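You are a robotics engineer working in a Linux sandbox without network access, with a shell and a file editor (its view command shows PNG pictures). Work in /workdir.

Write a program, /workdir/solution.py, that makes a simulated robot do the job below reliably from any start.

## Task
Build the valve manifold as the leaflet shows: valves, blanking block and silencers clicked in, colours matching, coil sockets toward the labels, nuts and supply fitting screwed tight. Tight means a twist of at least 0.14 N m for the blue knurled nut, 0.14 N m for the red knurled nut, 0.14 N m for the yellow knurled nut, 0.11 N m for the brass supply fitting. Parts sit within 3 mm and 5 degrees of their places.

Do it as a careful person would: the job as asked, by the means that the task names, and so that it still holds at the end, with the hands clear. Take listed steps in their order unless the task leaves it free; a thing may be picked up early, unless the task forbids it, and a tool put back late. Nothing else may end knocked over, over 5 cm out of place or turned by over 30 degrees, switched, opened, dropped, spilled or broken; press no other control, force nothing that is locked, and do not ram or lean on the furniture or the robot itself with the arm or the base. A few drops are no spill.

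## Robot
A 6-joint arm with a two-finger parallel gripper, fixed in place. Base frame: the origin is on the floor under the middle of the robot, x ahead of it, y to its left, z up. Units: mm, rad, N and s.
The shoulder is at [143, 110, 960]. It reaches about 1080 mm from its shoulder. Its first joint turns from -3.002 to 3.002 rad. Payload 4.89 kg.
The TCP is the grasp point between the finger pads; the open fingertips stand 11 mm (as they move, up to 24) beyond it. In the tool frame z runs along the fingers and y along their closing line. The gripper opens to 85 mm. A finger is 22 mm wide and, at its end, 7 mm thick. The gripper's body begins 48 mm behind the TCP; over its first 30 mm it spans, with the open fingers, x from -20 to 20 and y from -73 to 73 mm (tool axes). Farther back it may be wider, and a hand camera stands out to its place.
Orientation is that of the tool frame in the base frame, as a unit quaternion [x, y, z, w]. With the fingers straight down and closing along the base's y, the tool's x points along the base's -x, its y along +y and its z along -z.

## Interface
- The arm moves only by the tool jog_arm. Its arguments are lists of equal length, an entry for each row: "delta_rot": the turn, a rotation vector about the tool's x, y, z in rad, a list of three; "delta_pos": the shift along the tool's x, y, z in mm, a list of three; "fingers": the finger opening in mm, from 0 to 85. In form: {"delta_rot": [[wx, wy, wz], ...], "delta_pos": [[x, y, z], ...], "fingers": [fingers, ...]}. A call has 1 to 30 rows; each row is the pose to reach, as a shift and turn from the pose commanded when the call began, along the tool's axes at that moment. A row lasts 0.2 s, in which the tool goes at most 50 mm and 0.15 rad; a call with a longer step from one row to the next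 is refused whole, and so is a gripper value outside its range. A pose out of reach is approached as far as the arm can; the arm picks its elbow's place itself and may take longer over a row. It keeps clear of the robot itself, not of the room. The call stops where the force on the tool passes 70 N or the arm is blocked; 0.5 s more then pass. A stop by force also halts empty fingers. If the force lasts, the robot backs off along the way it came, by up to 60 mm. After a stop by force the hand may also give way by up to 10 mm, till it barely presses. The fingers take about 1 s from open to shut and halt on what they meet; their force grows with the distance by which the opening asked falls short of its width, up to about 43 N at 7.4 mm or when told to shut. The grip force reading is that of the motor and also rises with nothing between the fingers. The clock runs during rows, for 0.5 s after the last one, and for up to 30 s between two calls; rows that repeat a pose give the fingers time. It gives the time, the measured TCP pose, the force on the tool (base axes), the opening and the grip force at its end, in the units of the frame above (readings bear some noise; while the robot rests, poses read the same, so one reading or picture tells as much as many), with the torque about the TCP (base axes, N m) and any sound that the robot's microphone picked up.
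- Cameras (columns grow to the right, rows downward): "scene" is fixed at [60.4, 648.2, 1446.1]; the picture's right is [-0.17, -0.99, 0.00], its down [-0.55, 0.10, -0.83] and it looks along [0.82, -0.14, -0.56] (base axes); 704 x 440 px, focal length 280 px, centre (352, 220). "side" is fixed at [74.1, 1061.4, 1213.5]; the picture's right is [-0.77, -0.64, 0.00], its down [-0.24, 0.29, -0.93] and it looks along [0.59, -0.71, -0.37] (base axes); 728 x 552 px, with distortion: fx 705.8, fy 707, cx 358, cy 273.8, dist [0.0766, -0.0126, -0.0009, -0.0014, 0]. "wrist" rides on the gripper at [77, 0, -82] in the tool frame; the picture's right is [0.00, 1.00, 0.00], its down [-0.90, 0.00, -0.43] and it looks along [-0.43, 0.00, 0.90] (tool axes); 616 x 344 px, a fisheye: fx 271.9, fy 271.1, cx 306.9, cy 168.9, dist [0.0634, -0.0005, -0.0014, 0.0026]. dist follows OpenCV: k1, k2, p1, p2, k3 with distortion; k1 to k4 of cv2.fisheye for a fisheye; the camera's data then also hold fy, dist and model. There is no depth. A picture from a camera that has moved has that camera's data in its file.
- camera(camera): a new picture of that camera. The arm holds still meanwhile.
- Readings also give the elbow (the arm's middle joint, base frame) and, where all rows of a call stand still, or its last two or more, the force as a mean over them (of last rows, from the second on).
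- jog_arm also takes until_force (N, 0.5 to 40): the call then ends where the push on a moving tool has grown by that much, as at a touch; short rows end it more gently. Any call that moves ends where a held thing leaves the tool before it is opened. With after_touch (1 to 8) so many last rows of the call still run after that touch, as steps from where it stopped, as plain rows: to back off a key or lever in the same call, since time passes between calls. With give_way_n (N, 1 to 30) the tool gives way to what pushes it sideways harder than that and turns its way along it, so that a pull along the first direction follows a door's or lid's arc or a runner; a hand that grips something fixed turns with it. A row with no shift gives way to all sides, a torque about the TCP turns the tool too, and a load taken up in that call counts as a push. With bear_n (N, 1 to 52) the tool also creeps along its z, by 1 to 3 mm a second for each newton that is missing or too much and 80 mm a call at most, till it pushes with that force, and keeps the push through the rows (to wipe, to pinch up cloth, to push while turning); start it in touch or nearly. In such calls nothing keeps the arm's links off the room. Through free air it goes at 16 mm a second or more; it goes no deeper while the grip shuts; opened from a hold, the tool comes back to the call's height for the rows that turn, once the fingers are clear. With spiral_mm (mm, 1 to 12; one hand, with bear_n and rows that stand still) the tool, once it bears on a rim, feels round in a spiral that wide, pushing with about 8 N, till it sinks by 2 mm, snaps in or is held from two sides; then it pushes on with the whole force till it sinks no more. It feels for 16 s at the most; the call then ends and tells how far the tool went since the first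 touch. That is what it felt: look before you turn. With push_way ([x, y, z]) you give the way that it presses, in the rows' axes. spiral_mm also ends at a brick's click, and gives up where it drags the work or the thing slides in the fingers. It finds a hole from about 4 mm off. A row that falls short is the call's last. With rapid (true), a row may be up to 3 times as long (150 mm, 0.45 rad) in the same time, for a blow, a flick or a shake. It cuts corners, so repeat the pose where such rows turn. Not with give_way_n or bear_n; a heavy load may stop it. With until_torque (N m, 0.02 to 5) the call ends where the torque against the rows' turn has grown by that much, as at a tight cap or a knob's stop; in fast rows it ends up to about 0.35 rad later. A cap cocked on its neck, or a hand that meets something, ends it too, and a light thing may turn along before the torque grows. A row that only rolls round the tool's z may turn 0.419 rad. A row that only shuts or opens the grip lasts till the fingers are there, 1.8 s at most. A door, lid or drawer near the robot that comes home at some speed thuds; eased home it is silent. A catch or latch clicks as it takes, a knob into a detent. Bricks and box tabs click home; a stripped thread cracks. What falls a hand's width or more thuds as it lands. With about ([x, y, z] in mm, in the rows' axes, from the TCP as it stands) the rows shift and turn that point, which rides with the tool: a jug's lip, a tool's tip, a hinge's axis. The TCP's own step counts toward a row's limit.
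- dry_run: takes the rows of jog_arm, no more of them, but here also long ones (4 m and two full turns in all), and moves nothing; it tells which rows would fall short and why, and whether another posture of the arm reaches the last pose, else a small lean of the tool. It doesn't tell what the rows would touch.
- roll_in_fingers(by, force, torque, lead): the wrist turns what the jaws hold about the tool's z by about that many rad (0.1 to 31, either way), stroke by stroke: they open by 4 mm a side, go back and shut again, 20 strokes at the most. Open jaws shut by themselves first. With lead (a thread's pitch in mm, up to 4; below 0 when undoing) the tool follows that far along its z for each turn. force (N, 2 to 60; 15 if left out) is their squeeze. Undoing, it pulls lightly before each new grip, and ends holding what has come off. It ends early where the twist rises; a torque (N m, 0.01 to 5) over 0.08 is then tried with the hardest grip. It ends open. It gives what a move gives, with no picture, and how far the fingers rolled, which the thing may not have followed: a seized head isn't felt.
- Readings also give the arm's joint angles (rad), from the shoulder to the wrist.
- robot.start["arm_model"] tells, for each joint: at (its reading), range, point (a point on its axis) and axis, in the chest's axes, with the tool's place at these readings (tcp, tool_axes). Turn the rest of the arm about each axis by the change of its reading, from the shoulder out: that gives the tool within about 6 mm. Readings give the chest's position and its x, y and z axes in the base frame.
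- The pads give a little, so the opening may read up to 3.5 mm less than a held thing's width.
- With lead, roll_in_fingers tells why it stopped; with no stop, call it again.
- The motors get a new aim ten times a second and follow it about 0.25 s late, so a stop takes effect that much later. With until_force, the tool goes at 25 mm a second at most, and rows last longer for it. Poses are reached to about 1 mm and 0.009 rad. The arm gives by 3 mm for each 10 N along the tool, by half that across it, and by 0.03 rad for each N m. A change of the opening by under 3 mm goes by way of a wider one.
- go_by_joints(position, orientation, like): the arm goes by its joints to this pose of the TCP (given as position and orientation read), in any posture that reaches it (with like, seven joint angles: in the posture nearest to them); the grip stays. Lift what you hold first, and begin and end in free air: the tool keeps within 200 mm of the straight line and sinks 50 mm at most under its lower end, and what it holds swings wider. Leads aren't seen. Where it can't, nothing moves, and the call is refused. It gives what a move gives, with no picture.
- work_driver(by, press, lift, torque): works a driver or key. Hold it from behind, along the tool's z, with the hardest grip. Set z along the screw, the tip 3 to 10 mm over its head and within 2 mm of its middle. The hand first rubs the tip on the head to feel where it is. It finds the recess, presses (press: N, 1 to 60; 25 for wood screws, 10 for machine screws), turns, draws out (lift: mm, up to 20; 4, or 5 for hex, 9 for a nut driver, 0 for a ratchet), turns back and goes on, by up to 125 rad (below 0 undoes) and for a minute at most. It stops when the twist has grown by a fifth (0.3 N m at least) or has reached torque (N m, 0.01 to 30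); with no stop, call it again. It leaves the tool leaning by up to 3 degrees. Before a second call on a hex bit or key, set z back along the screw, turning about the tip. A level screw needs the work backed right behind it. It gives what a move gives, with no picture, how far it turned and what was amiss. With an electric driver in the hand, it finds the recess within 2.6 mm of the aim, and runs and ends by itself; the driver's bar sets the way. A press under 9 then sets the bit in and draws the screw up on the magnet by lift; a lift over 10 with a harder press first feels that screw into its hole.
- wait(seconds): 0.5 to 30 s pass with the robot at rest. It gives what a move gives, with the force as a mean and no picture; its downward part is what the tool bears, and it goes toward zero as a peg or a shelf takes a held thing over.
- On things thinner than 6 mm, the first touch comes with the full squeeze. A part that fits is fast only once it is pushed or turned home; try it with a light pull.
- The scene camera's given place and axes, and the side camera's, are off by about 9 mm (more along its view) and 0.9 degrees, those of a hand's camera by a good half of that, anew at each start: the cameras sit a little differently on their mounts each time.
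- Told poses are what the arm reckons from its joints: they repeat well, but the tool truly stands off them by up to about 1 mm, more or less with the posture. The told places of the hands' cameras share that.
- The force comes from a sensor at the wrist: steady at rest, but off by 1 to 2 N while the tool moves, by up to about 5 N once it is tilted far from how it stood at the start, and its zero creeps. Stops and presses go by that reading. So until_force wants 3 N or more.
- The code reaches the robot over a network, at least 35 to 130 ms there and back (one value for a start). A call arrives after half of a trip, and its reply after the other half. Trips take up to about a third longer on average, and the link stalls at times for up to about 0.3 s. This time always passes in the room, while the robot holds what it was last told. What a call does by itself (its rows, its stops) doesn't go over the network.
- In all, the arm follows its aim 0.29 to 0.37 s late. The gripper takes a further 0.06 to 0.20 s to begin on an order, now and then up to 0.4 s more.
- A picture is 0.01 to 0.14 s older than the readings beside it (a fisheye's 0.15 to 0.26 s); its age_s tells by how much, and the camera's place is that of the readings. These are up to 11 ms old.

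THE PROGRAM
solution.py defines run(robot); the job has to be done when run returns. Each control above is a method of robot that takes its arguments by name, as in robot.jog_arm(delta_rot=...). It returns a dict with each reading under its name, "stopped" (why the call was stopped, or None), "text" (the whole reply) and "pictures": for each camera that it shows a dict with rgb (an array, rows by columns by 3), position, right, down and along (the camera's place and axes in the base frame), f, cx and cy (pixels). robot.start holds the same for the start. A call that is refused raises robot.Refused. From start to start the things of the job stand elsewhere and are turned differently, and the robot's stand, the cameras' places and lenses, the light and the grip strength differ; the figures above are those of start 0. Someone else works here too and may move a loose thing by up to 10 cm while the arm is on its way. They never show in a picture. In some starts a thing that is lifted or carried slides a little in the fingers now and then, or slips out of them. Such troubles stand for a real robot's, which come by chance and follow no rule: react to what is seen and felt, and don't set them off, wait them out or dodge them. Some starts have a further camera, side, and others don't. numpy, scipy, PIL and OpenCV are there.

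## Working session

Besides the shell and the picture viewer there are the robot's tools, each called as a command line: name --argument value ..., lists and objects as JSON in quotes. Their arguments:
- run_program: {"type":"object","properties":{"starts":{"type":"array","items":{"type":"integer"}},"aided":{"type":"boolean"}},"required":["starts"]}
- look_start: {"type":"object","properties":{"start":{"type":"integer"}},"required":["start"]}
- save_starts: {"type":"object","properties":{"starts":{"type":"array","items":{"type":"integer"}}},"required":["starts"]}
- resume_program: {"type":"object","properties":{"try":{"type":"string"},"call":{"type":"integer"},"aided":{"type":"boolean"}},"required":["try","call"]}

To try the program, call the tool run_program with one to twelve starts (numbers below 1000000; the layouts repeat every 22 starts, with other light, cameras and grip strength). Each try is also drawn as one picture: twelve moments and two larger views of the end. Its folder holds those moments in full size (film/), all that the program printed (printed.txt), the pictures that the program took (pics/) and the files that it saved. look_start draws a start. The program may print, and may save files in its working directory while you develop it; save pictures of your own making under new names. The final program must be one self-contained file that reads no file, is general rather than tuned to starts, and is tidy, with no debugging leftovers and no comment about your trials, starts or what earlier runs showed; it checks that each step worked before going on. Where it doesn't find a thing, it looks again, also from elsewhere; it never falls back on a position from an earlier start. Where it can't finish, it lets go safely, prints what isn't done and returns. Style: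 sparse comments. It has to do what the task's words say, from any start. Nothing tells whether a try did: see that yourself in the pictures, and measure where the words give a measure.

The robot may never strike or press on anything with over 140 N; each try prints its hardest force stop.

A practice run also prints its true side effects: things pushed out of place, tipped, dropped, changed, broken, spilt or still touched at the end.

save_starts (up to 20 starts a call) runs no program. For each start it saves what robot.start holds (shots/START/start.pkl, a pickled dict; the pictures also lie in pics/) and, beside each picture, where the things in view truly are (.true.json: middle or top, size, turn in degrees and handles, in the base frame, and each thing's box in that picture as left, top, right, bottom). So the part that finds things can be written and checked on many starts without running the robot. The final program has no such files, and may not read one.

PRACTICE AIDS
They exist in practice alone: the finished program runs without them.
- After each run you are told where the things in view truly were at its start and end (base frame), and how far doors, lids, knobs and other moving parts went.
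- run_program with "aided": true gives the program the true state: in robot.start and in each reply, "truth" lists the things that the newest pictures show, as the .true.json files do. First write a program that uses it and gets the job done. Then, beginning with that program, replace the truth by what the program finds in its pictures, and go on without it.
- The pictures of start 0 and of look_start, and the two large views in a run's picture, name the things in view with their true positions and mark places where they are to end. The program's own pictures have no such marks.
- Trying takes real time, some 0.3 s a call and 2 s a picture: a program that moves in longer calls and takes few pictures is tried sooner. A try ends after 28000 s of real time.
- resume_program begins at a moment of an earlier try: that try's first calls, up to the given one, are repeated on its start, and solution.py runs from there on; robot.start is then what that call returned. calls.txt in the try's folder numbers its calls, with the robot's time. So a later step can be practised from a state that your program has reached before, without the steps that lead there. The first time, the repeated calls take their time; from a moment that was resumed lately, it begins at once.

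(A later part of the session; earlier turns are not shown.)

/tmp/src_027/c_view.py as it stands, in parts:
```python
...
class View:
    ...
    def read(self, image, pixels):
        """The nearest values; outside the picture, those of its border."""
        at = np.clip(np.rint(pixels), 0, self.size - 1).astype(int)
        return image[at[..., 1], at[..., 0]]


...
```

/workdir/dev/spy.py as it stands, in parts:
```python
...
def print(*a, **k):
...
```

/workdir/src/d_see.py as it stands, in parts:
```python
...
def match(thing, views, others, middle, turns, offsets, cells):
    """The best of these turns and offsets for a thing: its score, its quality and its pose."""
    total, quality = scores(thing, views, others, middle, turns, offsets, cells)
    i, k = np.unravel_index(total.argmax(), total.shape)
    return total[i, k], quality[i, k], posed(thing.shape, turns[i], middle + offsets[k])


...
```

View /workdir/v/a.png

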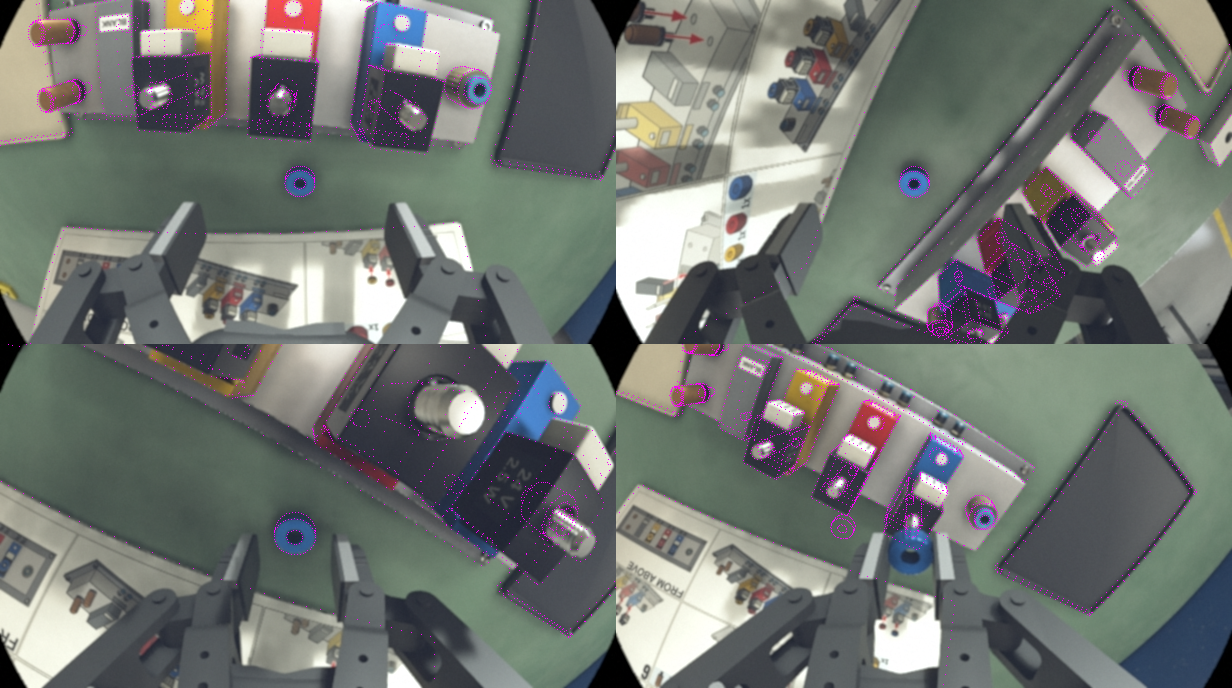

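run_program --starts '[8,9,18,12,14,21]' --aided true

```text
start 8: the program ran to its end; ended at 1497 s after 420 calls; force stops 0; side effects: none; picture: runs/031_start8/film.png
truly, at the start (base frame, mm): black solenoid coil middle [701.0, -214.0, 754.0], turned -101.0 degrees; black solenoid coil middle [477.0, 129.0, 754.0], turned 129.0 degrees; black solenoid coil middle [804.0, 1.0, 754.0], turned -73.0 degrees; blue air valve middle [575.0, 633.0, 772.0], turned 73.0 degrees; blue knurled nut middle [797.0, -183.0, 746.0], turned -95.0 degrees; red air valve middle [568.0, 493.0, 776.0], turned 129.0 degrees; red knurled nut middle [545.0, 252.0, 746.0], turned -73.0 degrees; yellow air valve middle [741.0, 401.0, 772.0], turned 11.0 degrees; yellow knurled nut middle [483.0, 200.0, 746.0], turned 91.0 degrees; grey blanking block middle [486.0, 369.0, 749.0], turned -16.0 degrees; bronze silencer middle [540.0, 200.0, 761.0], turned 20.0 degrees; bronze silencer middle [720.0, 17.0, 761.0], turned -126.0 degrees; brass supply fitting middle [800.0, 57.0, 754.0], turned -28.0 degrees; white fitting block middle [505.0, -5.0, 749.0], turned -90.0 degrees; cream coil tray middle [640.0, -55.0, 745.0], turned -90.0 degrees; leaflet middle [876.0, 329.0, 873.0], turned -91.0 degrees
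truly, at the end (base frame, mm): black solenoid coil middle [652.0, 259.0, 816.0], turned -89.0 degrees; black solenoid coil middle [652.0, 211.0, 816.0], turned -91.0 degrees; black solenoid coil middle [652.0, 307.0, 816.0], turned -91.0 degrees; blue air valve middle [645.0, 307.0, 808.0], turned -90.0 degrees; blue knurled nut middle [657.0, 307.0, 836.0], turned -62.0 degrees; red air valve middle [645.0, 259.0, 808.0], turned -89.0 degrees; red knurled nut middle [657.0, 259.0, 836.0], turned -103.0 degrees; yellow air valve middle [645.0, 211.0, 808.0], turned -91.0 degrees; yellow knurled nut middle [657.0, 211.0, 836.0], turned 59.0 degrees; grey blanking block middle [645.0, 163.0, 785.0], turned -90.0 degrees; bronze silencer middle [625.0, 113.0, 785.0], turned 14.0 degrees; bronze silencer middle [665.0, 113.0, 785.0], turned -115.0 degrees; brass supply fitting middle [645.0, 359.0, 783.0], turned -12.0 degrees; cream coil tray middle [640.0, -55.0, 745.0], turned -90.0 degrees; white fitting block middle [505.0, -5.0, 749.0], turned -90.0 degrees; leaflet middle [876.0, 329.0, 873.0], turned -91.0 degrees
v60 Trying again: the part slipped out of the fingers.
v73 Trying again: the part slipped out of the fingers.
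v88 The manifold is built.

start 9: the program ran to its end; ended at 1595 s after 410 calls; force stops 0; side effects: none; picture: runs/031_start9/film.png
truly, at the start (base frame, mm): black solenoid coil middle [530.0, -114.0, 754.0], turned 74.0 degrees; black solenoid coil middle [867.0, -43.0, 754.0], turned 37.0 degrees; black solenoid coil middle [482.0, 45.0, 754.0], turned 59.0 degrees; blue air valve middle [567.0, 588.0, 776.0], turned 89.0 degrees; blue knurled nut middle [492.0, 116.0, 746.0], turned -6.0 degrees; red air valve middle [551.0, 700.0, 772.0], turned 126.0 degrees; red knurled nut middle [694.0, 33.0, 750.0], turned 169.0 degrees; yellow air valve middle [789.0, 351.0, 772.0], turned 172.0 degrees; yellow knurled nut middle [621.0, 123.0, 746.0], turned -91.0 degrees; grey blanking block middle [586.0, 418.0, 749.0], turned -65.0 degrees; bronze silencer middle [795.0, 105.0, 761.0], turned -174.0 degrees; bronze silencer middle [554.0, 165.0, 761.0], turned -119.0 degrees; brass supply fitting middle [557.0, 232.0, 754.0], turned -55.0 degrees; white fitting block middle [555.0, 45.0, 749.0], turned -90.0 degrees; cream coil tray middle [667.0, -33.0, 745.0], turned -91.0 degrees
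truly, at the end (base frame, mm): black solenoid coil middle [702.0, 261.0, 816.0], turned -91.0 degrees; black solenoid coil middle [702.0, 357.0, 816.0], turned -89.0 degrees; black solenoid coil middle [702.0, 309.0, 816.0], turned -92.0 degrees; blue air valve middle [695.0, 357.0, 808.0], turned -89.0 degrees; blue knurled nut middle [707.0, 357.0, 836.0], turned -7.0 degrees; red air valve middle [695.0, 309.0, 808.0], turned -91.0 degrees; red knurled nut middle [707.0, 309.0, 836.0], turned -101.0 degrees; yellow air valve middle [695.0, 261.0, 808.0], turned -90.0 degrees; yellow knurled nut middle [707.0, 261.0, 836.0], turned -102.0 degrees; grey blanking block middle [695.0, 213.0, 785.0], turned -90.0 degrees; bronze silencer middle [715.0, 163.0, 785.0], turned -178.0 degrees; bronze silencer middle [675.0, 163.0, 785.0], turned -119.0 degrees; brass supply fitting middle [695.0, 409.0, 783.0], turned -50.0 degrees; white fitting block middle [555.0, 45.0, 749.0], turned -90.0 degrees; cream coil tray middle [667.0, -33.0, 745.0], turned -91.0 degrees; leaflet middle [942.0, 229.0, 873.0], turned -95.0 degrees
v80 The manifold is built.

start 18: the program ran to its end; ended at 1612 s after 473 calls; force stops 0; side effects: none; picture: runs/031_start18/film.png
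truly, at the start (base frame, mm): black solenoid coil middle [559.0, -48.0, 754.0], turned 168.0 degrees; black solenoid coil middle [377.0, -286.0, 754.0], turned 21.0 degrees; black solenoid coil middle [572.0, -468.0, 754.0], turned -177.0 degrees; blue air valve middle [671.0, 138.0, 772.0], turned -10.0 degrees; blue knurled nut middle [816.0, -151.0, 746.0], turned 66.0 degrees; red air valve middle [1056.0, -79.0, 772.0], turned -119.0 degrees; red knurled nut middle [421.0, -428.0, 746.0], turned -86.0 degrees; yellow air valve middle [630.0, 21.0, 772.0], turned 9.0 degrees; yellow knurled nut middle [349.0, -377.0, 746.0], turned -157.0 degrees; grey blanking block middle [780.0, 230.0, 749.0], turned -117.0 degrees; bronze silencer middle [450.0, -99.0, 761.0], turned 2.0 degrees; bronze silencer middle [506.0, -356.0, 765.0], turned 29.0 degrees; brass supply fitting middle [730.0, -214.0, 751.0], turned 70.0 degrees; white fitting block middle [460.0, -184.0, 749.0], turned -135.0 degrees; cream coil tray middle [535.0, -309.0, 745.0], turned -129.0 degrees
truly, at the end (base frame, mm): black solenoid coil middle [784.0, -67.0, 816.0], turned -137.0 degrees; black solenoid coil middle [716.0, -135.0, 816.0], turned -135.0 degrees; black solenoid coil middle [750.0, -101.0, 816.0], turned -134.0 degrees; blue air valve middle [779.0, -62.0, 808.0], turned -136.0 degrees; blue knurled nut middle [788.0, -71.0, 836.0], turned 37.0 degrees; red air valve middle [745.0, -96.0, 808.0], turned -134.0 degrees; red knurled nut middle [754.0, -104.0, 836.0], turned -48.0 degrees; yellow air valve middle [711.0, -130.0, 808.0], turned -135.0 degrees; yellow knurled nut middle [720.0, -138.0, 836.0], turned -137.0 degrees; grey blanking block middle [677.0, -164.0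, 785.0], turned -135.0 degrees; bronze silencer middle [628.0, -185.0, 785.0], turned 7.0 degrees; bronze silencer middle [656.0, -213.0, 785.0], turned 56.0 degrees; brass supply fitting middle [816.0, -25.0, 783.0], turned 45.0 degrees; cream coil tray middle [535.0, -309.0, 745.0], turned -129.0 degrees; white fitting block middle [460.0, -184.0, 749.0], turned -135.0 degrees; leaflet middle [895.0, -294.0, 873.0], turned -127.0 degrees
v41 Trying again: the blanking block is not where it was.
v52 Trying again: the rear silencer did not click in.
v95 Not done: blue nut.

start 12: the program ran to its end; ended at 1551 s after 454 calls; force stops 0; side effects: none; picture: runs/031_start12/film.png
truly, at the start (base frame, mm): black solenoid coil middle [594.0, 174.0, 754.0], turned -138.0 degrees; black solenoid coil middle [712.0, -29.0, 758.0], turned 37.0 degrees; black solenoid coil middle [656.0, 162.0, 754.0], turned -124.0 degrees; blue air valve middle [606.0, 347.0, 772.0], turned 92.0 degrees; blue knurled nut middle [653.0, 242.0, 746.0], turned -27.0 degrees; red air valve middle [682.0, 706.0, 772.0], turned -115.0 degrees; red knurled nut middle [756.0, -131.0, 746.0], turned -14.0 degrees; yellow air valve middle [531.0, 564.0, 772.0], turned -147.0 degrees; yellow knurled nut middle [567.0, 270.0, 746.0], turned 178.0 degrees; grey blanking block middle [858.0, 511.0, 749.0], turned -162.0 degrees; bronze silencer middle [791.0, 40.0, 765.0], turned -137.0 degrees; bronze silencer middle [724.0, 70.0, 765.0], turned 94.0 degrees; brass supply fitting middle [641.0, 295.0, 754.0], turned 89.0 degrees; white fitting block middle [605.0, 45.0, 749.0], turned -90.0 degrees; cream coil tray middle [740.0, -5.0, 745.0], turned -90.0 degrees
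truly, at the end (base frame, mm): black solenoid coil middle [752.0, 357.0, 816.0], turned -91.0 degrees; black solenoid coil middle [752.0, 309.0, 816.0], turned -91.0 degrees; black solenoid coil middle [752.0, 261.0, 816.0], turned -91.0 degrees; blue air valve middle [745.0, 357.0, 808.0], turned -91.0 degrees; blue knurled nut middle [757.0, 357.0, 836.0], turned -44.0 degrees; red air valve middle [745.0, 309.0, 808.0], turned -91.0 degrees; red knurled nut middle [757.0, 309.0, 836.0], turned 64.0 degrees; yellow air valve middle [745.0, 261.0, 808.0], turned -91.0 degrees; yellow knurled nut middle [757.0, 261.0, 836.0], turned 102.0 degrees; grey blanking block middle [745.0, 213.0, 785.0], turned -90.0 degrees; bronze silencer middle [725.0, 163.0, 785.0], turned -128.0 degrees; bronze silencer middle [765.0, 163.0, 785.0], turned 92.0 degrees; brass supply fitting middle [745.0, 409.0, 783.0], turned 88.0 degrees; cream coil tray middle [740.0, -5.0, 745.0], turned -90.0 degrees; white fitting block middle [605.0, 45.0, 749.0], turned -90.0 degrees; leaflet middle [988.0, 234.0, 873.0], turned -87.0 degrees
v81 Trying again: the part slipped out of the fingers.
v97 The manifold is built.

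start 14: the program ran to its end; ended at 1442 s after 410 calls; force stops 0; side effects: none; picture: runs/031_start14/film.png
truly, at the start (base frame, mm): black solenoid coil middle [878.0, 232.0, 754.0], turned -148.0 degrees; black solenoid coil middle [822.0, -107.0, 758.0], turned 82.0 degrees; black solenoid coil middle [844.0, -226.0, 754.0], turned 75.0 degrees; blue air valve middle [647.0, 153.0, 772.0], turned 165.0 degrees; blue knurled nut middle [720.0, -210.0, 746.0], turned 66.0 degrees; red air valve middle [748.0, 657.0, 772.0], turned -7.0 degrees; red knurled nut middle [952.0, 52.0, 746.0], turned -106.0 degrees; yellow air valve middle [637.0, 259.0, 772.0], turned -162.0 degrees; yellow knurled nut middle [805.0, -42.0, 750.0], turned 51.0 degrees; grey blanking block middle [561.0, 267.0, 749.0], turned 4.0 degrees; bronze silencer middle [711.0, 177.0, 761.0], turned -48.0 degrees; bronze silencer middle [576.0, 98.0, 761.0], turned -26.0 degrees; brass supply fitting middle [790.0, -207.0, 754.0], turned 168.0 degrees; white fitting block middle [655.0, -5.0, 749.0], turned -90.0 degrees
truly, at the end (base frame, mm): black solenoid coil middle [802.0, 306.0, 816.0], turned -90.0 degrees; black solenoid coil middle [802.0, 259.0, 816.0], turned -91.0 degrees; black solenoid coil middle [802.0, 211.0, 816.0], turned -91.0 degrees; blue air valve middle [795.0, 307.0, 808.0], turned -91.0 degrees; blue knurled nut middle [807.0, 307.0, 836.0], turned 90.0 degrees; red air valve middle [795.0, 259.0, 808.0], turned -91.0 degrees; red knurled nut middle [807.0, 259.0, 836.0], turned -147.0 degrees; yellow air valve middle [795.0, 211.0, 808.0], turned -91.0 degrees; yellow knurled nut middle [807.0, 211.0, 836.0], turned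 48.0 degrees; grey blanking block middle [795.0, 163.0, 785.0], turned -90.0 degrees; bronze silencer middle [815.0, 113.0, 785.0], turned -47.0 degrees; bronze silencer middle [775.0, 113.0, 785.0], turned -20.0 degrees; brass supply fitting middle [795.0, 359.0, 783.0], turned -146.0 degrees; cream coil tray middle [790.0, -55.0, 745.0], turned -90.0 degrees; white fitting block middle [655.0, -5.0, 749.0], turned -90.0 degrees; leaflet middle [1021.0, 319.0, 873.0], turned -90.0 degrees
v83 The manifold is built.

start 21: the program ran to its end; ended at 1964 s after 550 calls; force stops 0; side effects: none; picture: runs/031_start21/film.png
truly, at the start (base frame, mm): black solenoid coil middle [521.0, 326.0, 754.0], turned -71.0 degrees; black solenoid coil middle [643.0, 19.0, 758.0], turned -17.0 degrees; black solenoid coil middle [427.0, -72.0, 754.0], turned -95.0 degrees; blue air valve middle [786.0, 660.0, 772.0], turned -5.0 degrees; blue knurled nut middle [434.0, 76.0, 746.0], turned -82.0 degrees; red air valve middle [457.0, 446.0, 772.0], turned -178.0 degrees; red knurled nut middle [551.0, 82.0, 746.0], turned 113.0 degrees; yellow air valve middle [482.0, 227.0, 772.0], turned 156.0 degrees; yellow knurled nut middle [824.0, -21.0, 746.0], turned 172.0 degrees; grey blanking block middle [436.0, 532.0, 749.0], turned 64.0 degrees; bronze silencer middle [759.0, 70.0, 761.0], turned 85.0 degrees; bronze silencer middle [668.0, -146.0, 761.0], turned 146.0 degrees; brass supply fitting middle [488.0, 162.0, 754.0], turned 71.0 degrees; white fitting block middle [505.0, 45.0, 749.0], turned -90.0 degrees; cream coil tray middle [640.0, -5.0, 745.0], turned -90.0 degrees
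truly, at the end (base frame, mm): black solenoid coil middle [652.0, 309.0, 816.0], turned -90.0 degrees; black solenoid coil middle [652.0, 357.0, 816.0], turned -92.0 degrees; black solenoid coil middle [652.0, 261.0, 816.0], turned -92.0 degrees; blue air valve middle [645.0, 357.0, 808.0], turned -91.0 degrees; blue knurled nut middle [657.0, 357.0, 836.0], turned -81.0 degrees; red air valve middle [645.0, 309.0, 808.0], turned -90.0 degrees; red knurled nut middle [657.0, 309.0, 836.0], turned 122.0 degrees; yellow air valve middle [645.0, 261.0, 808.0], turned -91.0 degrees; yellow knurled nut middle [657.0, 261.0, 836.0], turned 162.0 degrees; grey blanking block middle [645.0, 213.0, 785.0], turned -90.0 degrees; bronze silencer middle [665.0, 163.0, 785.0], turned 112.0 degrees; bronze silencer middle [625.0, 163.0, 785.0], turned 166.0 degrees; brass supply fitting middle [645.0, 409.0, 783.0], turned 135.0 degrees; cream coil tray middle [640.0, -5.0, 745.0], turned -90.0 degrees; white fitting block middle [505.0, 45.0, 749.0], turned -90.0 degrees; leaflet middle [917.0, 311.0, 873.0], turned -81.0 degrees
v33 Trying again: the part slipped out of the fingers.
v52 Trying again: the rear silencer did not click in.
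v61 Trying again: the rear silencer did not click in.
v104 The manifold is built.
```

```bash
cd /workdir; tail -40 runs/031_start18/log.txt; grep -n -B12 -A12 "did not click" runs/031_start18/log.txt | cut -c1-220
```

```text
   roll 18.85 None [ 753.3 -102.9  859.1] snap
   roll 6.283 it has come off its thread and is still held [ 751.8 -102.8  857.3] pop
   roll 0.489 it has come off its thread and is still held [ 752.7 -102.9  857.8] snap
   roll 0.0 the twist at the wrist rose to the torque asked for [ 752.9 -102.8  857.8] None
   home red nut -0.2 []
   guide red nut 1 [-2.11  0.58  0.65]
[v89 t1313] yellow nut: [ 348.8 -375.5  748.2] yaw 143.2 tilt 0.0 TRUE-est [ 0.2 -1.5 -0.1] yaw -157.0 tilt 0 cpu 1.2
   fit ('tilt 0', ([ 0., -0., 29.]), 22.0, 36.0, ([ 719., -137.,  830.]), 'tilt 0', []) cpu 0.8
   hover 0.72 0.76 0.4
   took [ 348.7 -375.3  748.2] yaw 143.2 tilt 0.0 TRUE-est [ 0.3 -1.7 -0.1] yaw -157.0 tilt 0 21.9
   held TRUE-est [ 1.  -1.2 -0.3] yaw -105.0 tilt 1
   deck [ 0.77 -0.29  0.  ] 0.76
   press 5 [0.3 0.5 0.2] [] True
   roll 15.359 it has come off its thread and is still held [ 719.4 -137.   862.8] pop
   roll 18.85 None [ 719.1 -137.1  860. ] snap
   roll 0.0 it has come off its thread and is still held [ 718.7 -137.1  858.3] pop
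   roll 1.815 it has come off its thread and is still held [ 719.1 -136.6  857.3] None
   roll 1.833 the twist at the wrist rose to the torque asked for [ 719.1 -136.5  857.1] snap
   home yellow nut -0.3 []
   guide yellow nut 1 [-2.48  0.61  0.57]
   home blue valve -0.1 []
   home red valve -0.6 []
   home yellow valve -0.4 []
   home blanking block -0.2 []
   home rear silencer -0.3 []
   home front silencer -0.3 []
   guide supply fitting 3 [0.13 0.5  0.27]
   guide blue valve 3 [0.29 0.5  0.05]
   guide red valve 3 [ 0.42  0.49 -0.04]
   guide yellow valve 3 [ 1.1   0.55 -0.06]
   guide blanking block 3 [0.26 0.52 0.08]
   guide rear silencer 3 [0.22 0.56 0.65]
   guide front silencer 3 [-0.05  0.57  0.68]
   guide coil for the blue valve 3 [-0.07  0.45  0.54]
   guide coil for the red valve 3 [-0.02  0.54  0.52]
   guide coil for the yellow valve 3 [1.17 0.54 0.49]
   guide blue nut 3 []
   guide red nut 3 [-0.81  0.61  0.69]
   guide yellow nut 3 [-0.82  0.7   0.8 ]
Not done: blue nut.
61-   press 6 [-0.7  0.4 -0.8] ['snap'] True
62-   guide blanking block 1 [-0.59  0.43  0.11]
63-[v50 t551] rear silencer: [ 505.4 -355.1  772.8] yaw 163.1 tilt 0.0 TRUE-est [ 0.6 -0.9 -0. ] yaw 29.0 tilt 0 cpu 1.0
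64-   fit ('tilt 0', ([ 0., -0., 48.]), 15.0, 29.0, ([ 656., -212.,  764.]), 'tilt 0', []) cpu 1.1
65-   hover 0.52 0.77 0.7
66-   took [ 505.4 -355.   772.8] yaw 163.1 tilt 0.0 TRUE-est [ 0.6 -1.  -0. ] yaw 29.0 tilt 0 14.9
67-   held TRUE-est [ 0.6 -1.4  0.2] yaw 46.0 tilt 1
68-   deck [ 0.38 -0.76  0.  ] 0.73
69-   press 5 [ 0.5 -0.4 11.8] [] True
70-   spiral [ 0.7 -0.1  2.8] [] stopped in row 3: it sank and bears again, or is held from two sides; the commanded pose is now the measured one [0.6, 0.4, 1.8]
71-   press 6 [ 0.7 -0.1  2.8] [] True
72-   press 16 [ 1.3 -0.5  2.9] [] True
73:Trying again: the rear silencer did not click in.
74-[v54 t608] rear silencer: [660.8  18.7 768.8] yaw -158.3 tilt 0.0 TRUE-est [ 1.2 -0.7 -0. ] yaw 78.0 tilt 0 cpu 1.3
75-   fit ('tilt 0', ([ 0., -0., 48.]), 15.0, 29.0, ([ 656., -212.,  764.]), 'tilt 0', []) cpu 0.2
76-   hover 0.52 0.81 0.9
77-   took [660.6  18.7 768.8] yaw -158.3 tilt 0.0 TRUE-est [ 1.4 -0.7 -0. ] yaw 78.0 tilt 0 14.9
78-   held TRUE-est [ 1.2 -1.  -0.6] yaw 57.0 tilt 0
79-   deck [ 0.19 -0.66  0.  ] 0.74
80-   press 5 [-0.6  0.7  0.1] ['snap'] True
81-   guide rear silencer 1 [-0.08  0.53  0.76]
82-[v59 t644] front silencer: [449.4 -98.1 768.8] yaw -66.0 tilt 0.0 TRUE-est [ 0.6 -0.9 -0. ] yaw 2.0 tilt 0 cpu 1.2
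83-   fit ('tilt 0', ([-0., -0., 48.]), 15.0, 29.0, ([ 627., -184.,  764.]), 'tilt 0', []) cpu 0.2
84-   hover 0.49 0.86 0.2
85-   took [449.3 -98.1 768.8] yaw -66.0 tilt 0.0 TRUE-est [ 0.7 -0.9 -0. ] yaw 2.0 tilt 0 14.9
```

```bash
cd /workdir && sed -n '/rear silencer/,/front silencer:/p' runs/031_start21/log.txt | cut -c1-220 | head -70; ls -la runs/031_start18/ runs/031_start21
```

```text
[v50 t533] rear silencer: [759.6  69.9 768.8] yaw -117.0 tilt 0.0 TRUE-est [-0.6  0.1 -0. ] yaw 85.0 tilt 0 cpu 1.0
   fit ('tilt 0', ([ 0., -0., 48.]), 15.0, 29.0, ([665., 164., 764.]), 'tilt 0', []) cpu 1.1
   hover 0.56 0.84 0.4
   took [759.6  70.2 768.8] yaw -117.0 tilt 0.0 TRUE-est [-0.6 -0.2 -0. ] yaw 85.0 tilt 0 14.9
   held TRUE-est [-0.6 -0.1 -0. ] yaw 97.0 tilt 0
   deck [-0.09  0.07  0.  ] 0.73
   press 5 [-0.6  0.7 11.9] [] True
   spiral [2.3 0.1 1.9] [] stopped in row 3: it sank and bears again, or is held from two sides; the commanded pose is now the measured one [0.0, 0.0, 0.9]
   press 6 [ 2.6 -0.1  1.8] [] True
   press 16 [  3.7   0.  -10.6] [] False
Trying again: the rear silencer did not click in.
[v56 t609] rear silencer: [539.7 239.7 747.9] yaw 104.6 tilt 90.0 TRUE-est [-0.2  0.2  0.1] yaw 105.0 tilt 91 cpu 2.4
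   fit None cpu 8.0
   move ('tilt 0', ([ 0., 22., 29.]), 15.0, 29.0, ([500., 436., 748.]), 'tilt 0', []) cpu 0.2
   hover 0.54 0.88 0.7
   took [539.7 240.  747.9] yaw 104.2 tilt 90.0 TRUE-est [-0.2 -0.1  0.1] yaw 105.0 tilt 91 15.6
[v59 t660] rear silencer: [485.  410.  747.9] yaw -30.4 tilt 90.0 TRUE-est [ 0.1 -0.7  0.1] yaw -30.0 tilt 91 cpu 1.2
   fit ('tilt 60', ([ 0., 16., 45.]), 15.0, 29.0, ([665., 164., 764.]), 'tilt 30', []) cpu 6.3
   hover 0.58 0.91 0.4
   took [485.1 410.  747.9] yaw -30.3 tilt 90.0 TRUE-est [-0.  -0.7  0.1] yaw -30.0 tilt 91 14.9
   held TRUE-est [-1.2 -0.6  0.1] yaw 102.0 tilt 1
   deck [ 0.27 -0.08  0.  ] 0.7
   press 5 [-0.2  0.1 11.6] [] True
   spiral [ 3.9 -0.2 -6.2] [] stopped in row 3: it sank and bears again, or is held from two sides; the commanded pose is now the measured one [-1.4, 1.1, 2.4]
   press 6 [ 3.9 -0.2 -6.2] [] True
   press 16 [ 3.6 -0.2 -6.3] [] True
Trying again: the rear silencer did not click in.
[v63 t729] rear silencer: [765.7 203.  747.9] yaw -179.9 tilt 90.0 TRUE-est [ 0.3 -0.3  0.1] yaw 180.0 tilt 91 cpu 1.2
   fit ('tilt 60', ([ 0., 16., 45.]), 15.0, 29.0, ([665., 164., 764.]), 'tilt 30', []) cpu 5.7
   hover 0.57 0.88 0.6
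   took [765.9 202.9 747.9] yaw -179.9 tilt 90.0 TRUE-est [ 0.1 -0.2  0.1] yaw 180.0 tilt 91 14.9
   held TRUE-est [-0.7 -0.4 -0.7] yaw 112.0 tilt 1
   deck [ 0.2  -0.03  0.  ] 0.73
   press 5 [0.5 0.1 0.4] ['snap'] True
   guide rear silencer 1 [0.48 0.59 0.71]
[v68 t774] front silencer: [ 668.1 -145.9  768.8] yaw -168.8 tilt 0.0 TRUE-est [-0.1 -0.1 -0. ] yaw 146.0 tilt 0 cpu 1.0
   home rear silencer 0.3 []
   home front silencer 0.2 []
   guide supply fitting 3 [0.15 0.61 0.36]
   guide blue valve 3 [0.55 0.61 0.05]
   guide red valve 3 [ 0.54  0.64 -0.03]
   guide yellow valve 3 [ 0.7   0.54 -0.07]
   guide blanking block 3 [0.32 0.64 0.04]
   guide rear silencer 3 [-0.25  0.61  0.72]
   guide front silencer 3 [0.43 0.61 0.71]
   guide coil for the blue valve 3 [0.31 0.48 0.63]
   guide coil for the red valve 3 [0.8  0.59 0.61]
   guide coil for the yellow valve 3 [0.63 0.52 0.56]
   guide blue nut 3 [-0.67  0.76  0.65]
   guide red nut 3 [-0.56  0.73  0.67]
   guide yellow nut 3 [-0.09  0.77  0.77]
The manifold is built.
runs/031_start18/:
total 61132
drwxr-xr-x  4 agent agent     4096 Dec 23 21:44 .
drwxr-xr-x 65 agent agent     4096 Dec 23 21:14 ..
-rw-r--r--  1 agent agent     9494 Jan  1  1970 calls.txt
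drwxr-xr-x  2 agent agent     4096 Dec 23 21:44 film
-rw-r--r--  1 agent agent  1453979 Jan  1  1970 film.png
-rw-r--r--  1 agent agent    11480 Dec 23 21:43 log.txt
drwxr-xr-x  2 agent agent    12288 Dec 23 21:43 pics
-rw-r--r--  1 agent agent      136 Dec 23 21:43 printed.txt
-rw-r--r--  1 agent agent    87692 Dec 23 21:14 solution.py
-rw-r--r--  1 agent agent 60997220 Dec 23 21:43 views.pkl

runs/031_start21:
total 66540
drwxr-xr-x  4 agent agent     4096 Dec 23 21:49 .
drwxr-xr-x 65 agent agent     4096 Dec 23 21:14 ..
-rw-r--r--  1 agent agent    11129 Jan  1  1970 calls.txt
drwxr-xr-x  2 agent agent     4096 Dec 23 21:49 film
-rw-r--r--  1 agent agent  1201818 Jan  1  1970 film.png
-rw-r--r--  1 agent agent    12537 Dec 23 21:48 log.txt
drwxr-xr-x  2 agent agent    12288 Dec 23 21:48 pics
-rw-r--r--  1 agent agent      191 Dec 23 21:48 printed.txt
-rw-r--r--  1 agent agent    87692 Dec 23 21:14 solution.py
-rw-r--r--  1 agent agent 66780692 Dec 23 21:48 views.pkl
```

```bash
cd /workdir && cat > dev/t42.py <<'EOF'
import glob,re,sys,collections,numpy as np
num=lambda s:np.array([float(x) for x in re.findall(r'-?\d+\.?\d*',s)])
rows=collections.defaultdict(list)
for f in sorted(glob.glob('/workdir/runs/0*/log.txt')):
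    if int(f.split('/')[-2][:3])<int(sys.argv[1]): continue
    L=open(f).read().split('\n'); part=None
    for i,l in enumerate(L):
        m=re.match(r'\[v\d+ t\d+\] (.*?):',l)
        if m: part=m.group(1)
        if l.startswith('   fit'): fit=l
        if l.startswith('   press 5'):
            kind='coil' if part.startswith('coil') else part.split()[-1]
            held=num(L[i-2].split('[')[1].split(']')[0]) if 'TRUE' in L[i-2] else np.zeros(3)*np.nan
            deck=num(L[i-1].split('[')[1].split(']')[0]); p=num(l.split('[')[1].split(']')[0])
            nxt=[]
            for k in range(1,6):
                if L[i+k].startswith(('   spiral','   press','Trying')): nxt.append(L[i+k].strip()[:44])
                else: break
            rows[kind].append((f.split('/')[-2],re.findall(r'tilt \d+',fit)[-1],held,deck,p,nxt))
np.set_printoptions(precision=1,suppress=True)
for k,v in rows.items():
    miss=[r for r in v if any('spiral' in n for n in r[5])]
    print('==',k,len(v),'spirals',len(miss), 'rms arm err',np.sqrt(np.mean([r[4][:2]@r[4][:2] for r in v])).round(2),'rms true off',np.sqrt(np.nanmean([((r[2]+r[3]+r[4])[:2]**2).sum() for r in v])).round(2))
    for r in (v if k in sys.argv[2:] else miss): print(r[0],r[1],'held',r[2][:2],'deck',r[3][:2],'arm',r[4],'off %.1f'%np.hypot(*(r[2]+r[3]+r[4])[:2]),r[5])
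EOF
python3 dev/t42.py 24 silencer | cut -c1-260
```

```text
== fitting 19 spirals 5 rms arm err 0.51 rms true off 1.23
027_start0 tilt 0 held [-0.2 -0.9] deck [ 0.1 -0.2] arm [0.6 0.5 1.8] off 0.8 ['spiral [ 2.8  1.7 -7.2] [] stopped in row 3:', 'press 6 [ 2.8  1.7 -7.2] [] True']
027_start18 tilt 60 held [ 1.1 -1.3] deck [1.2 0.6] arm [-0.2 -0.   3.7] off 2.2 ['spiral [-1.1 -0.6 -3.1] [] stopped in row 3:', 'press 6 [-1.1 -0.6 -3.1] [] True']
027_start4 tilt 0 held [1.3 1.2] deck [ 0.2 -0. ] arm [-0.1 -0.4  2.7] off 1.6 ['spiral [ 0.2 -0.3 -9.5] [] stopped in row 3:', 'press 6 [ 0.2 -0.3 -9.5] [] True']
030_start18 tilt 60 held [ 0.8 -0.8] deck [1.1 0.9] arm [-0.7 -0.9  2.2] off 1.4 ['spiral [-4.7 -1.9 -2.7] [] None [6.5, -8.3, ', 'press 6 [-4.6 -2.1 -2.7] [] True']
031_start18 tilt 60 held [ 1.5 -1.6] deck [0.9 0.7] arm [ 0.2 -0.4  2.9] off 2.9 ['spiral [-0.9 -0.3 -2.1] [] stopped in row 3:', 'press 6 [-0.9 -0.3 -2.1] [] True']
== valve 55 spirals 13 rms arm err 0.52 rms true off 1.14
027_start13 tilt 0 held [-0.1 -0.3] deck [-0.1  0. ] arm [ 0.3 -0.2  5.4] off 0.5 ["spiral [ 0.5 -0.3 -1.2] ['snap'] stopped in ", "press 6 [ 0.5 -0.3 -1.3] ['snap'] True"]
027_start3 tilt 0 held [-0.6  0.7] deck [-0.4  0.1] arm [ 0.6 -0.3  4.8] off 0.6 ["spiral [ 1.1 -0.4 -1.5] ['snap'] stopped in ", "press 6 [ 1.1 -0.4 -1.5] ['snap'] True"]
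027_start4 tilt 0 held [0.5 0.5] deck [0.1 0.1] arm [ 0.4 -0.2  6.1] off 1.0 ["spiral [ 0.6 -0.4  0.3] ['snap'] stopped in ", "press 6 [ 0.6 -0.4  0.3] ['snap'] True"]
027_start6 tilt 0 held [-1.5 -0.8] deck [-0.   0.2] arm [0.3 0.4 5.1] off 1.2 ["spiral [ 1.   0.1 -0.9] ['snap'] stopped in ", "press 6 [ 1.   0.1 -0.9] ['snap'] True"]
030_start18 tilt 0 held [ 0.8 -0.8] deck [ 0.5 -0.4] arm [-0.3 -0.1  5.8] off 1.6 ["spiral [-0.5  0.1 -1.6] ['snap'] stopped in ", "press 6 [-0.5  0.1 -1.6] ['snap'] True"]
030_start18 tilt 0 held [ 0.7 -0.7] deck [ 0.5 -0.2] arm [-0.5 -0.3  5.8] off 1.4 ["spiral [-0.4  0.  -0.7] ['snap'] stopped in ", "press 6 [-0.4  0.  -0.9] ['snap'] True"]
030_start5 tilt 0 held [-0.7 -1. ] deck [-0.2 -0.1] arm [0.8 0.1 2. ] off 1.0 ["spiral [ 0.4 -0.2  0.4] ['snap'] stopped in ", "press 6 [ 0.4 -0.2  0.4] ['snap'] True"]
030_start7 tilt 0 held [0.6 0.3] deck [0.8 0.1] arm [0.3 0.1 5.6] off 1.8 ["spiral [-0.2  0.3 -0. ] ['snap'] stopped in ", "press 6 [-0.2  0.3 -0. ] ['snap'] True"]
030_start9 tilt 0 held [-0.3  1. ] deck [ 0.2 -0. ] arm [0.4 0.4 5.6] off 1.4 ["spiral [ 0.4 -0.3 -1.1] ['snap'] stopped in ", "press 6 [ 0.5 -0.3 -1.6] ['snap'] True"]
031_start8 tilt 0 held [-0.3 -0.4] deck [0.1 0.1] arm [ 0.3 -0.1  5.7] off 0.4 ["spiral [-0.1 -0.4  0.2] ['snap'] stopped in ", "press 6 [-0.1 -0.4  0.2] ['snap'] True"]
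031_start8 tilt 0 held [ 1.2 -0.4] deck [-0.1 -0.3] arm [0.  0.1 4. ] off 1.3 ["spiral [-0.4  0.   0.6] ['snap'] stopped in ", "press 6 [-0.4  0.   0.6] ['snap'] True"]
031_start9 tilt 0 held [0.5 0.6] deck [0.2 0. ] arm [ 0.1 -0.1  5.1] off 0.9 ["spiral [-0.1 -0.4 -0.1] ['snap'] stopped in ", "press 6 [-0.1 -0.4 -0.3] ['snap'] True"]
031_start9 tilt 0 held [-0.6  0.5] deck [0.1 0.1] arm [0.7 0.8 6.1] off 1.4 ["spiral [ 0.4 -0.1 -2.5] ['snap'] stopped in ", "press 6 [ 0.4 -0.1 -2.5] ['snap'] True"]
== block 19 spirals 4 rms arm err 0.44 rms true off 1.21
027_start13 tilt 0 held [-0.7 -1. ] deck [-0.2  0.3] arm [-0.1 -0.2  5.8] off 1.4 ["spiral [ 0.6 -0.6 -0.4] ['snap'] stopped in ", "press 6 [ 0.6 -0.6 -0.4] ['snap'] True"]
027_start4 tilt 0 held [1.5 0.5] deck [-0.1 -0.1] arm [0.2 0.3 6.1] off 1.7 ["spiral [ 0.2 -0.2 -1.7] ['snap'] stopped in ", "press 6 [ 0.2 -0.2 -1.7] ['snap'] True"]
030_start18 tilt 0 held [ 1.7 -1.3] deck [ 0.6 -0.2] arm [-0.2  0.6  5.9] off 2.3 ["spiral [-1.1  0.7 -0.6] ['snap'] stopped in ", "press 6 [-1.1  0.7 -0.6] ['snap'] True"]
031_start18 tilt 0 held [ 1.3 -1.2] deck [ 0.4 -0.4] arm [0.2 0.3 6. ] off 2.3 ["spiral [-0.7  0.4 -0.8] ['snap'] stopped in ", "press 6 [-0.7  0.4 -0.8] ['snap'] True"]
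== silencer 41 spirals 6 rms arm err 0.49 rms true off 1.18
027_start0 tilt 0 held [-0.9  0.1] deck [0.  0.3] arm [ 0.3 -0.6 -0.1] off 0.6 []
027_start0 tilt 0 held [ 0.  -0.5] deck [-0.1  0.3] arm [-0.1 -0.4  0.1] off 0.6 []
027_start13 tilt 0 held [-0.2 -0.9] deck [-0.1  0.1] arm [-0.  -0.4  0.5] off 1.3 []
027_start13 tilt 0 held [-0.1 -0.9] deck [-0.3 -0.2] arm [0.2 0.1 0.3] off 1.1 []
027_start16 tilt 0 held [ 0.8 -0.4] deck [ 0.1 -0.3] arm [0.1 0.5 0.3] off 1.1 []
027_start16 tilt 0 held [ 1.  -0.7] deck [0.1 0.1] arm [0.2 0.1 0.1] off 1.4 []
027_start3 tilt 0 held [-0.8  1.3] deck [-0.1 -0.2] arm [ 0.6 -0.2  0.1] off 0.9 []
027_start3 tilt 0 held [0.5 0.8] deck [-0.4 -0.1] arm [ 0.2 -0.3  0.1] off 0.5 []
027_start4 tilt 0 held [1.  0.2] deck [-0.1 -0.1] arm [-0.1 -0.2 -0. ] off 0.8 []
027_start4 tilt 15 held [0.4 1.2] deck [ 1.4 -0.1] arm [-1.1 -0.3  0. ] off 1.0 []
027_start41 tilt 0 held [ 0.7 -0.5] deck [-0.   0.3] arm [-0.1  0.1  0.1] off 0.6 []
027_start41 tilt 0 held [ 0.1 -0. ] deck [-0.1  0.1] arm [ 0.2 -0.3  0.1] off 0.2 []
027_start6 tilt 0 held [-0.7 -0. ] deck [0.1 0.1] arm [ 0.2 -0.1  0.5] off 0.4 []
027_start6 tilt 0 held [-1.1 -0.3] deck [-0.2  0.2] arm [-0.2  0.  -0. ] off 1.5 []
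029_start0 tilt 0 held [ 0.  -0.9] deck [-0.   0.2] arm [ 0.1  0.  -0. ] off 0.7 []
029_start0 tilt 0 held [-0.6 -0.6] deck [-0.3  0.4] arm [ 0.1 -0.4  0.3] off 1.0 []
030_start1 tilt 0 held [ 0.6 -0.4] deck [0.1 0.2] arm [ 0.4  0.1 10.9] off 1.1 ["spiral [-0.1  0.2 -0.1] ['snap'] stopped in ", "press 6 [-0.1  0.2 -0.1] ['snap'] True"]
030_start1 tilt 0 held [ 1.1 -0.9] deck [-0.2  0.2] arm [0.1 0.1 2.5] off 1.2 []
030_start18 tilt 0 held [ 0.1 -0.8] deck [ 0.6 -0.5] arm [-0.2  0.6 -0.2] off 0.8 []
030_start18 tilt 0 held [ 1.3 -1.1] deck [ 0.5 -0.8] arm [-0.1  0.5 11.1] off 2.3 ["spiral [ 0.1  0.2 -9. ] ['snap'] stopped in ", "press 6 [ 0.1  0.2 -9. ] ['snap'] True"]
030_start5 tilt 0 held [-0.6 -0.5] deck [-0.1 -0.1] arm [ 0.  -0.5  0.1] off 1.2 []
030_start5 tilt 0 held [-0.1 -1. ] deck [-0.1  0.1] arm [-0.1 -0.5  0.4] off 1.4 []
030_start7 tilt 0 held [0.9 1. ] deck [-0.3 -0. ] arm [0.4 0.4 0.4] off 1.7 []
030_start7 tilt 0 held [0.5 0.8] deck [-0.1 -0.3] arm [0.1 0.4 0.3] off 1.0 []
030_start9 tilt 0 held [-0.5  0.7] deck [0.1 0.2] arm [ 0.2 -0.4  0.2] off 0.6 []
030_start9 tilt 0 held [-0.2  1.3] deck [ 0.  -0.1] arm [-0.1 -0.2  0.1] off 1.0 []
031_start12 tilt 0 held [-1.5 -0.4] deck [ 0.3 -0.1] arm [-0.4  0.1  0.1] off 1.6 []
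031_start12 tilt 0 held [-0.9 -0.7] deck [0.1 0.1] arm [0.3 0.1 0.3] off 0.7 []
031_start14 tilt 0 held [-0.8 -1.2] deck [-0.5 -0.2] arm [-0.2 -0.1 10.5] off 2.1 ["spiral [ 0.3  0.3 -1. ] ['snap'] stopped in ", "press 6 [ 0.3  0.4 -1. ] ['snap'] True"]
031_start14 tilt 0 held [ 0.  -0.7] deck [-0.5 -0.1] arm [0.1 0.4 0.1] off 0.6 []
031_start18 tilt 0 held [ 0.6 -1.4] deck [ 0.4 -0.8] arm [ 0.5 -0.4 11.8] off 3.0 ['spiral [ 0.7 -0.1  2.8] [] stopped in row 3:', 'press 6 [ 0.7 -0.1  2.8] [] True', 'press 16 [ 1.3 -0.5  2.9] [] True', 'Trying again: the rear silencer did not clic']
031_start18 tilt 0 held [ 1.2 -1. ] deck [ 0.2 -0.7] arm [-0.6  0.7  0.1] off 1.2 []
031_start18 tilt 0 held [ 0.4 -1.3] deck [ 0.3 -0.5] arm [-0.5  0.5 -0.1] off 1.3 []
031_start21 tilt 0 held [-0.6 -0.1] deck [-0.1  0.1] arm [-0.6  0.7 11.9] off 1.5 ['spiral [2.3 0.1 1.9] [] stopped in row 3: it', 'press 6 [ 2.6 -0.1  1.8] [] True', 'press 16 [  3.7   0.  -10.6] [] False', 'Trying again: the rear silencer did not clic']
031_start21 tilt 30 held [-1.2 -0.6] deck [ 0.3 -0.1] arm [-0.2  0.1 11.6] off 1.3 ['spiral [ 3.9 -0.2 -6.2] [] stopped in row 3:', 'press 6 [ 3.9 -0.2 -6.2] [] True', 'press 16 [ 3.6 -0.2 -6.3] [] True', 'Trying again: the rear silencer did not clic']
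031_start21 tilt 30 held [-0.7 -0.4] deck [ 0.2 -0. ] arm [0.5 0.1 0.4] off 0.3 []
031_start21 tilt 0 held [-0.1 -0.6] deck [-0.2  0.2] arm [ 0.5 -0.2  1.6] off 0.6 []
031_start8 tilt 0 held [-0.2  0.3] deck [-0.1 -0.1] arm [ 0.  -0.3  0.2] off 0.3 []
031_start8 tilt 0 held [-1.1 -0.1] deck [ 0.1 -0.2] arm [ 0.5 -0.3  0.2] off 0.7 []
031_start9 tilt 0 held [-0.5  0.9] deck [0.1 0.3] arm [ 0.1 -0.3  0.3] off 0.9 []
031_start9 tilt 0 held [-0.   0.9] deck [-0.1  0.4] arm [-0.2 -0.3  0.2] off 1.0 []
== coil 57 spirals 19 rms arm err 0.5 rms true off 1.24
027_start0 tilt 0 held [-0.3 -0.1] deck [-0.3 -0. ] arm [-0.4  0.2 25.6] off 1.1 ['spiral [ 0.  -0.8 -0.9] [] stopped in row 3:', 'press 6 [ 0.  -0.8 -0.8] [] True']
027_start0 tilt 0 held [-0.9 -0.4] deck [-0.1  0.1] arm [ 1.   0.5 26.3] off 0.2 ['spiral [ 0.5 -0.1  0.1] [] stopped in row 3:', 'press 6 [ 0.5 -0.1  0.1] [] True']
027_start13 tilt 0 held [ 0.9 -0.3] deck [-0.3  0.4] arm [-0.4  0.4 26.8] off 0.6 ['spiral [ 0.  -0.6 -4.5] [] stopped in row 3:', 'press 6 [ 0.  -0.6 -4.5] [] True']
027_start16 tilt 0 held [ 1.2 -0.5] deck [0.1 0.3] arm [-0.2 -0.1  3.9] off 1.2 ['spiral [ 1.2 -0.1  1.2] [] None [-2.9, 4.2, ', 'press 6 [1.2 0.  1. ] [] True']
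027_start4 tilt 0 held [1.7 0.9] deck [0.2 0.4] arm [-0.1 -0.5 26.4] off 2.0 ['spiral [-0.3 -0.5 -0.7] [] stopped in row 3:', 'press 6 [-0.3 -0.5 -0.7] [] True']
027_start41 tilt 0 held [ 0.4 -0.1] deck [0.  0.1] arm [0.3 0.2 2.4] off 0.8 ['spiral [-1.5  0.7 -1.3] [] stopped in row 3:', 'press 6 [-1.5  0.7 -1.3] [] True']
030_start18 tilt 0 held [ 0.4 -1.2] deck [ 0.6 -0.7] arm [ 0.4  0.1 26.7] off 2.3 ['spiral [-0.3  0.9 -3.8] [] stopped in row 3:', 'press 6 [-0.2  0.8 -4.3] [] True']
030_start18 tilt 0 held [ 1.1 -0.8] deck [ 0.9 -0.5] arm [-0.1 -0.5 27. ] off 2.6 ['spiral [-1.   0.9 -2.1] [] stopped in row 3:', 'press 6 [-1.   0.9 -2.1] [] True']
030_start5 tilt 0 held [-0.5 -0.8] deck [-0.2  0.2] arm [ 0.7  0.  25.8] off 0.6 ['spiral [-0.3 -0.9  0. ] [] stopped in row 3:', 'press 6 [-0.2 -0.9 -0.1] [] True']
030_start7 tilt 0 held [0.7 1.2] deck [-0.2 -0.8] arm [-0.1  0.6  7.5] off 1.1 ['spiral [0.1 0.4 0.2] [] stopped in row 3: it', 'press 6 [0.1 0.5 0.2] [] True']
030_start9 tilt 0 held [-0.8  0.9] deck [0.3 0.2] arm [ 0.5  0.3 26.4] off 1.4 ['spiral [ 0.4 -0.1 -5.7] [] stopped in row 3:', 'press 6 [ 0.4 -0.1 -5.7] [] True']
030_start9 tilt 0 held [-0.3  1. ] deck [-0.   0.3] arm [ 1.1 -0.1 26.2] off 1.4 ['spiral [ 1.  -0.2 -4.8] [] stopped in row 3:', 'press 6 [ 1.  -0.2 -5.1] [] True']
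031_start18 tilt 0 held [ 0.6 -1.2] deck [ 0.8 -0.7] arm [-0.4  0.7 25.8] off 1.6 ["spiral [-0.4  1.9 -1.6] ['pop'] stopped in r", "press 6 [-0.4  1.4 -1.6] ['pop', 'snap'] Tru"]
031_start18 tilt 0 held [ 1.4 -1.6] deck [ 0.7 -0.6] arm [ 0.  -0.1 27.3] off 3.1 ['spiral [-0.6  0.7 -4.4] [] stopped in row 3:', 'press 6 [-0.7  0.7 -4.5] [] True']
031_start18 tilt 0 held [ 1.8 -1.8] deck [0. 0.] arm [ 0.1  0.3 26.2] off 2.4 ['spiral [-2.1  1.4 -6.4] [] stopped in row 3:', 'press 6 [-2.1  1.2 -6.6] [] True']
031_start21 tilt 0 held [-0.3 -0.7] deck [0.2 0.2] arm [ 0.2 -0.1  3.2] off 0.6 ["spiral [ 0.9  0.5 -2.3] ['pop'] stopped in r", "press 6 [ 1.1  0.1 -2.3] ['pop', 'snap'] Tru"]
031_start8 tilt 0 held [-0.5 -0.6] deck [-0.2  0.1] arm [ 0.1 -0.1  3.8] off 0.9 ['spiral [ 1.2 -0.5  3.1] [] stopped in row 3:', 'press 6 [ 1.2 -0.5  3.1] [] True']
031_start8 tilt 0 held [-0.2 -0.4] deck [0.  0.3] arm [ 0.3 -0.3 25.6] off 0.4 ["spiral [-1.1 -2.  -0. ] ['pop'] stopped in r", "press 6 [-0.7 -1.5  0.1] ['pop', 'snap'] Tru"]
031_start9 tilt 0 held [-0.8  0.9] deck [-0.1  0.4] arm [ 0.4 -0.5 25.2] off 1.0 ["spiral [ 0.2 -1.9 -2.7] ['pop'] stopped in r", "press 6 [ 0.3 -1.4 -2.7] ['pop', 'snap'] Tru"]
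== nut 55 spirals 0 rms arm err 0.55 rms true off 1.3
```

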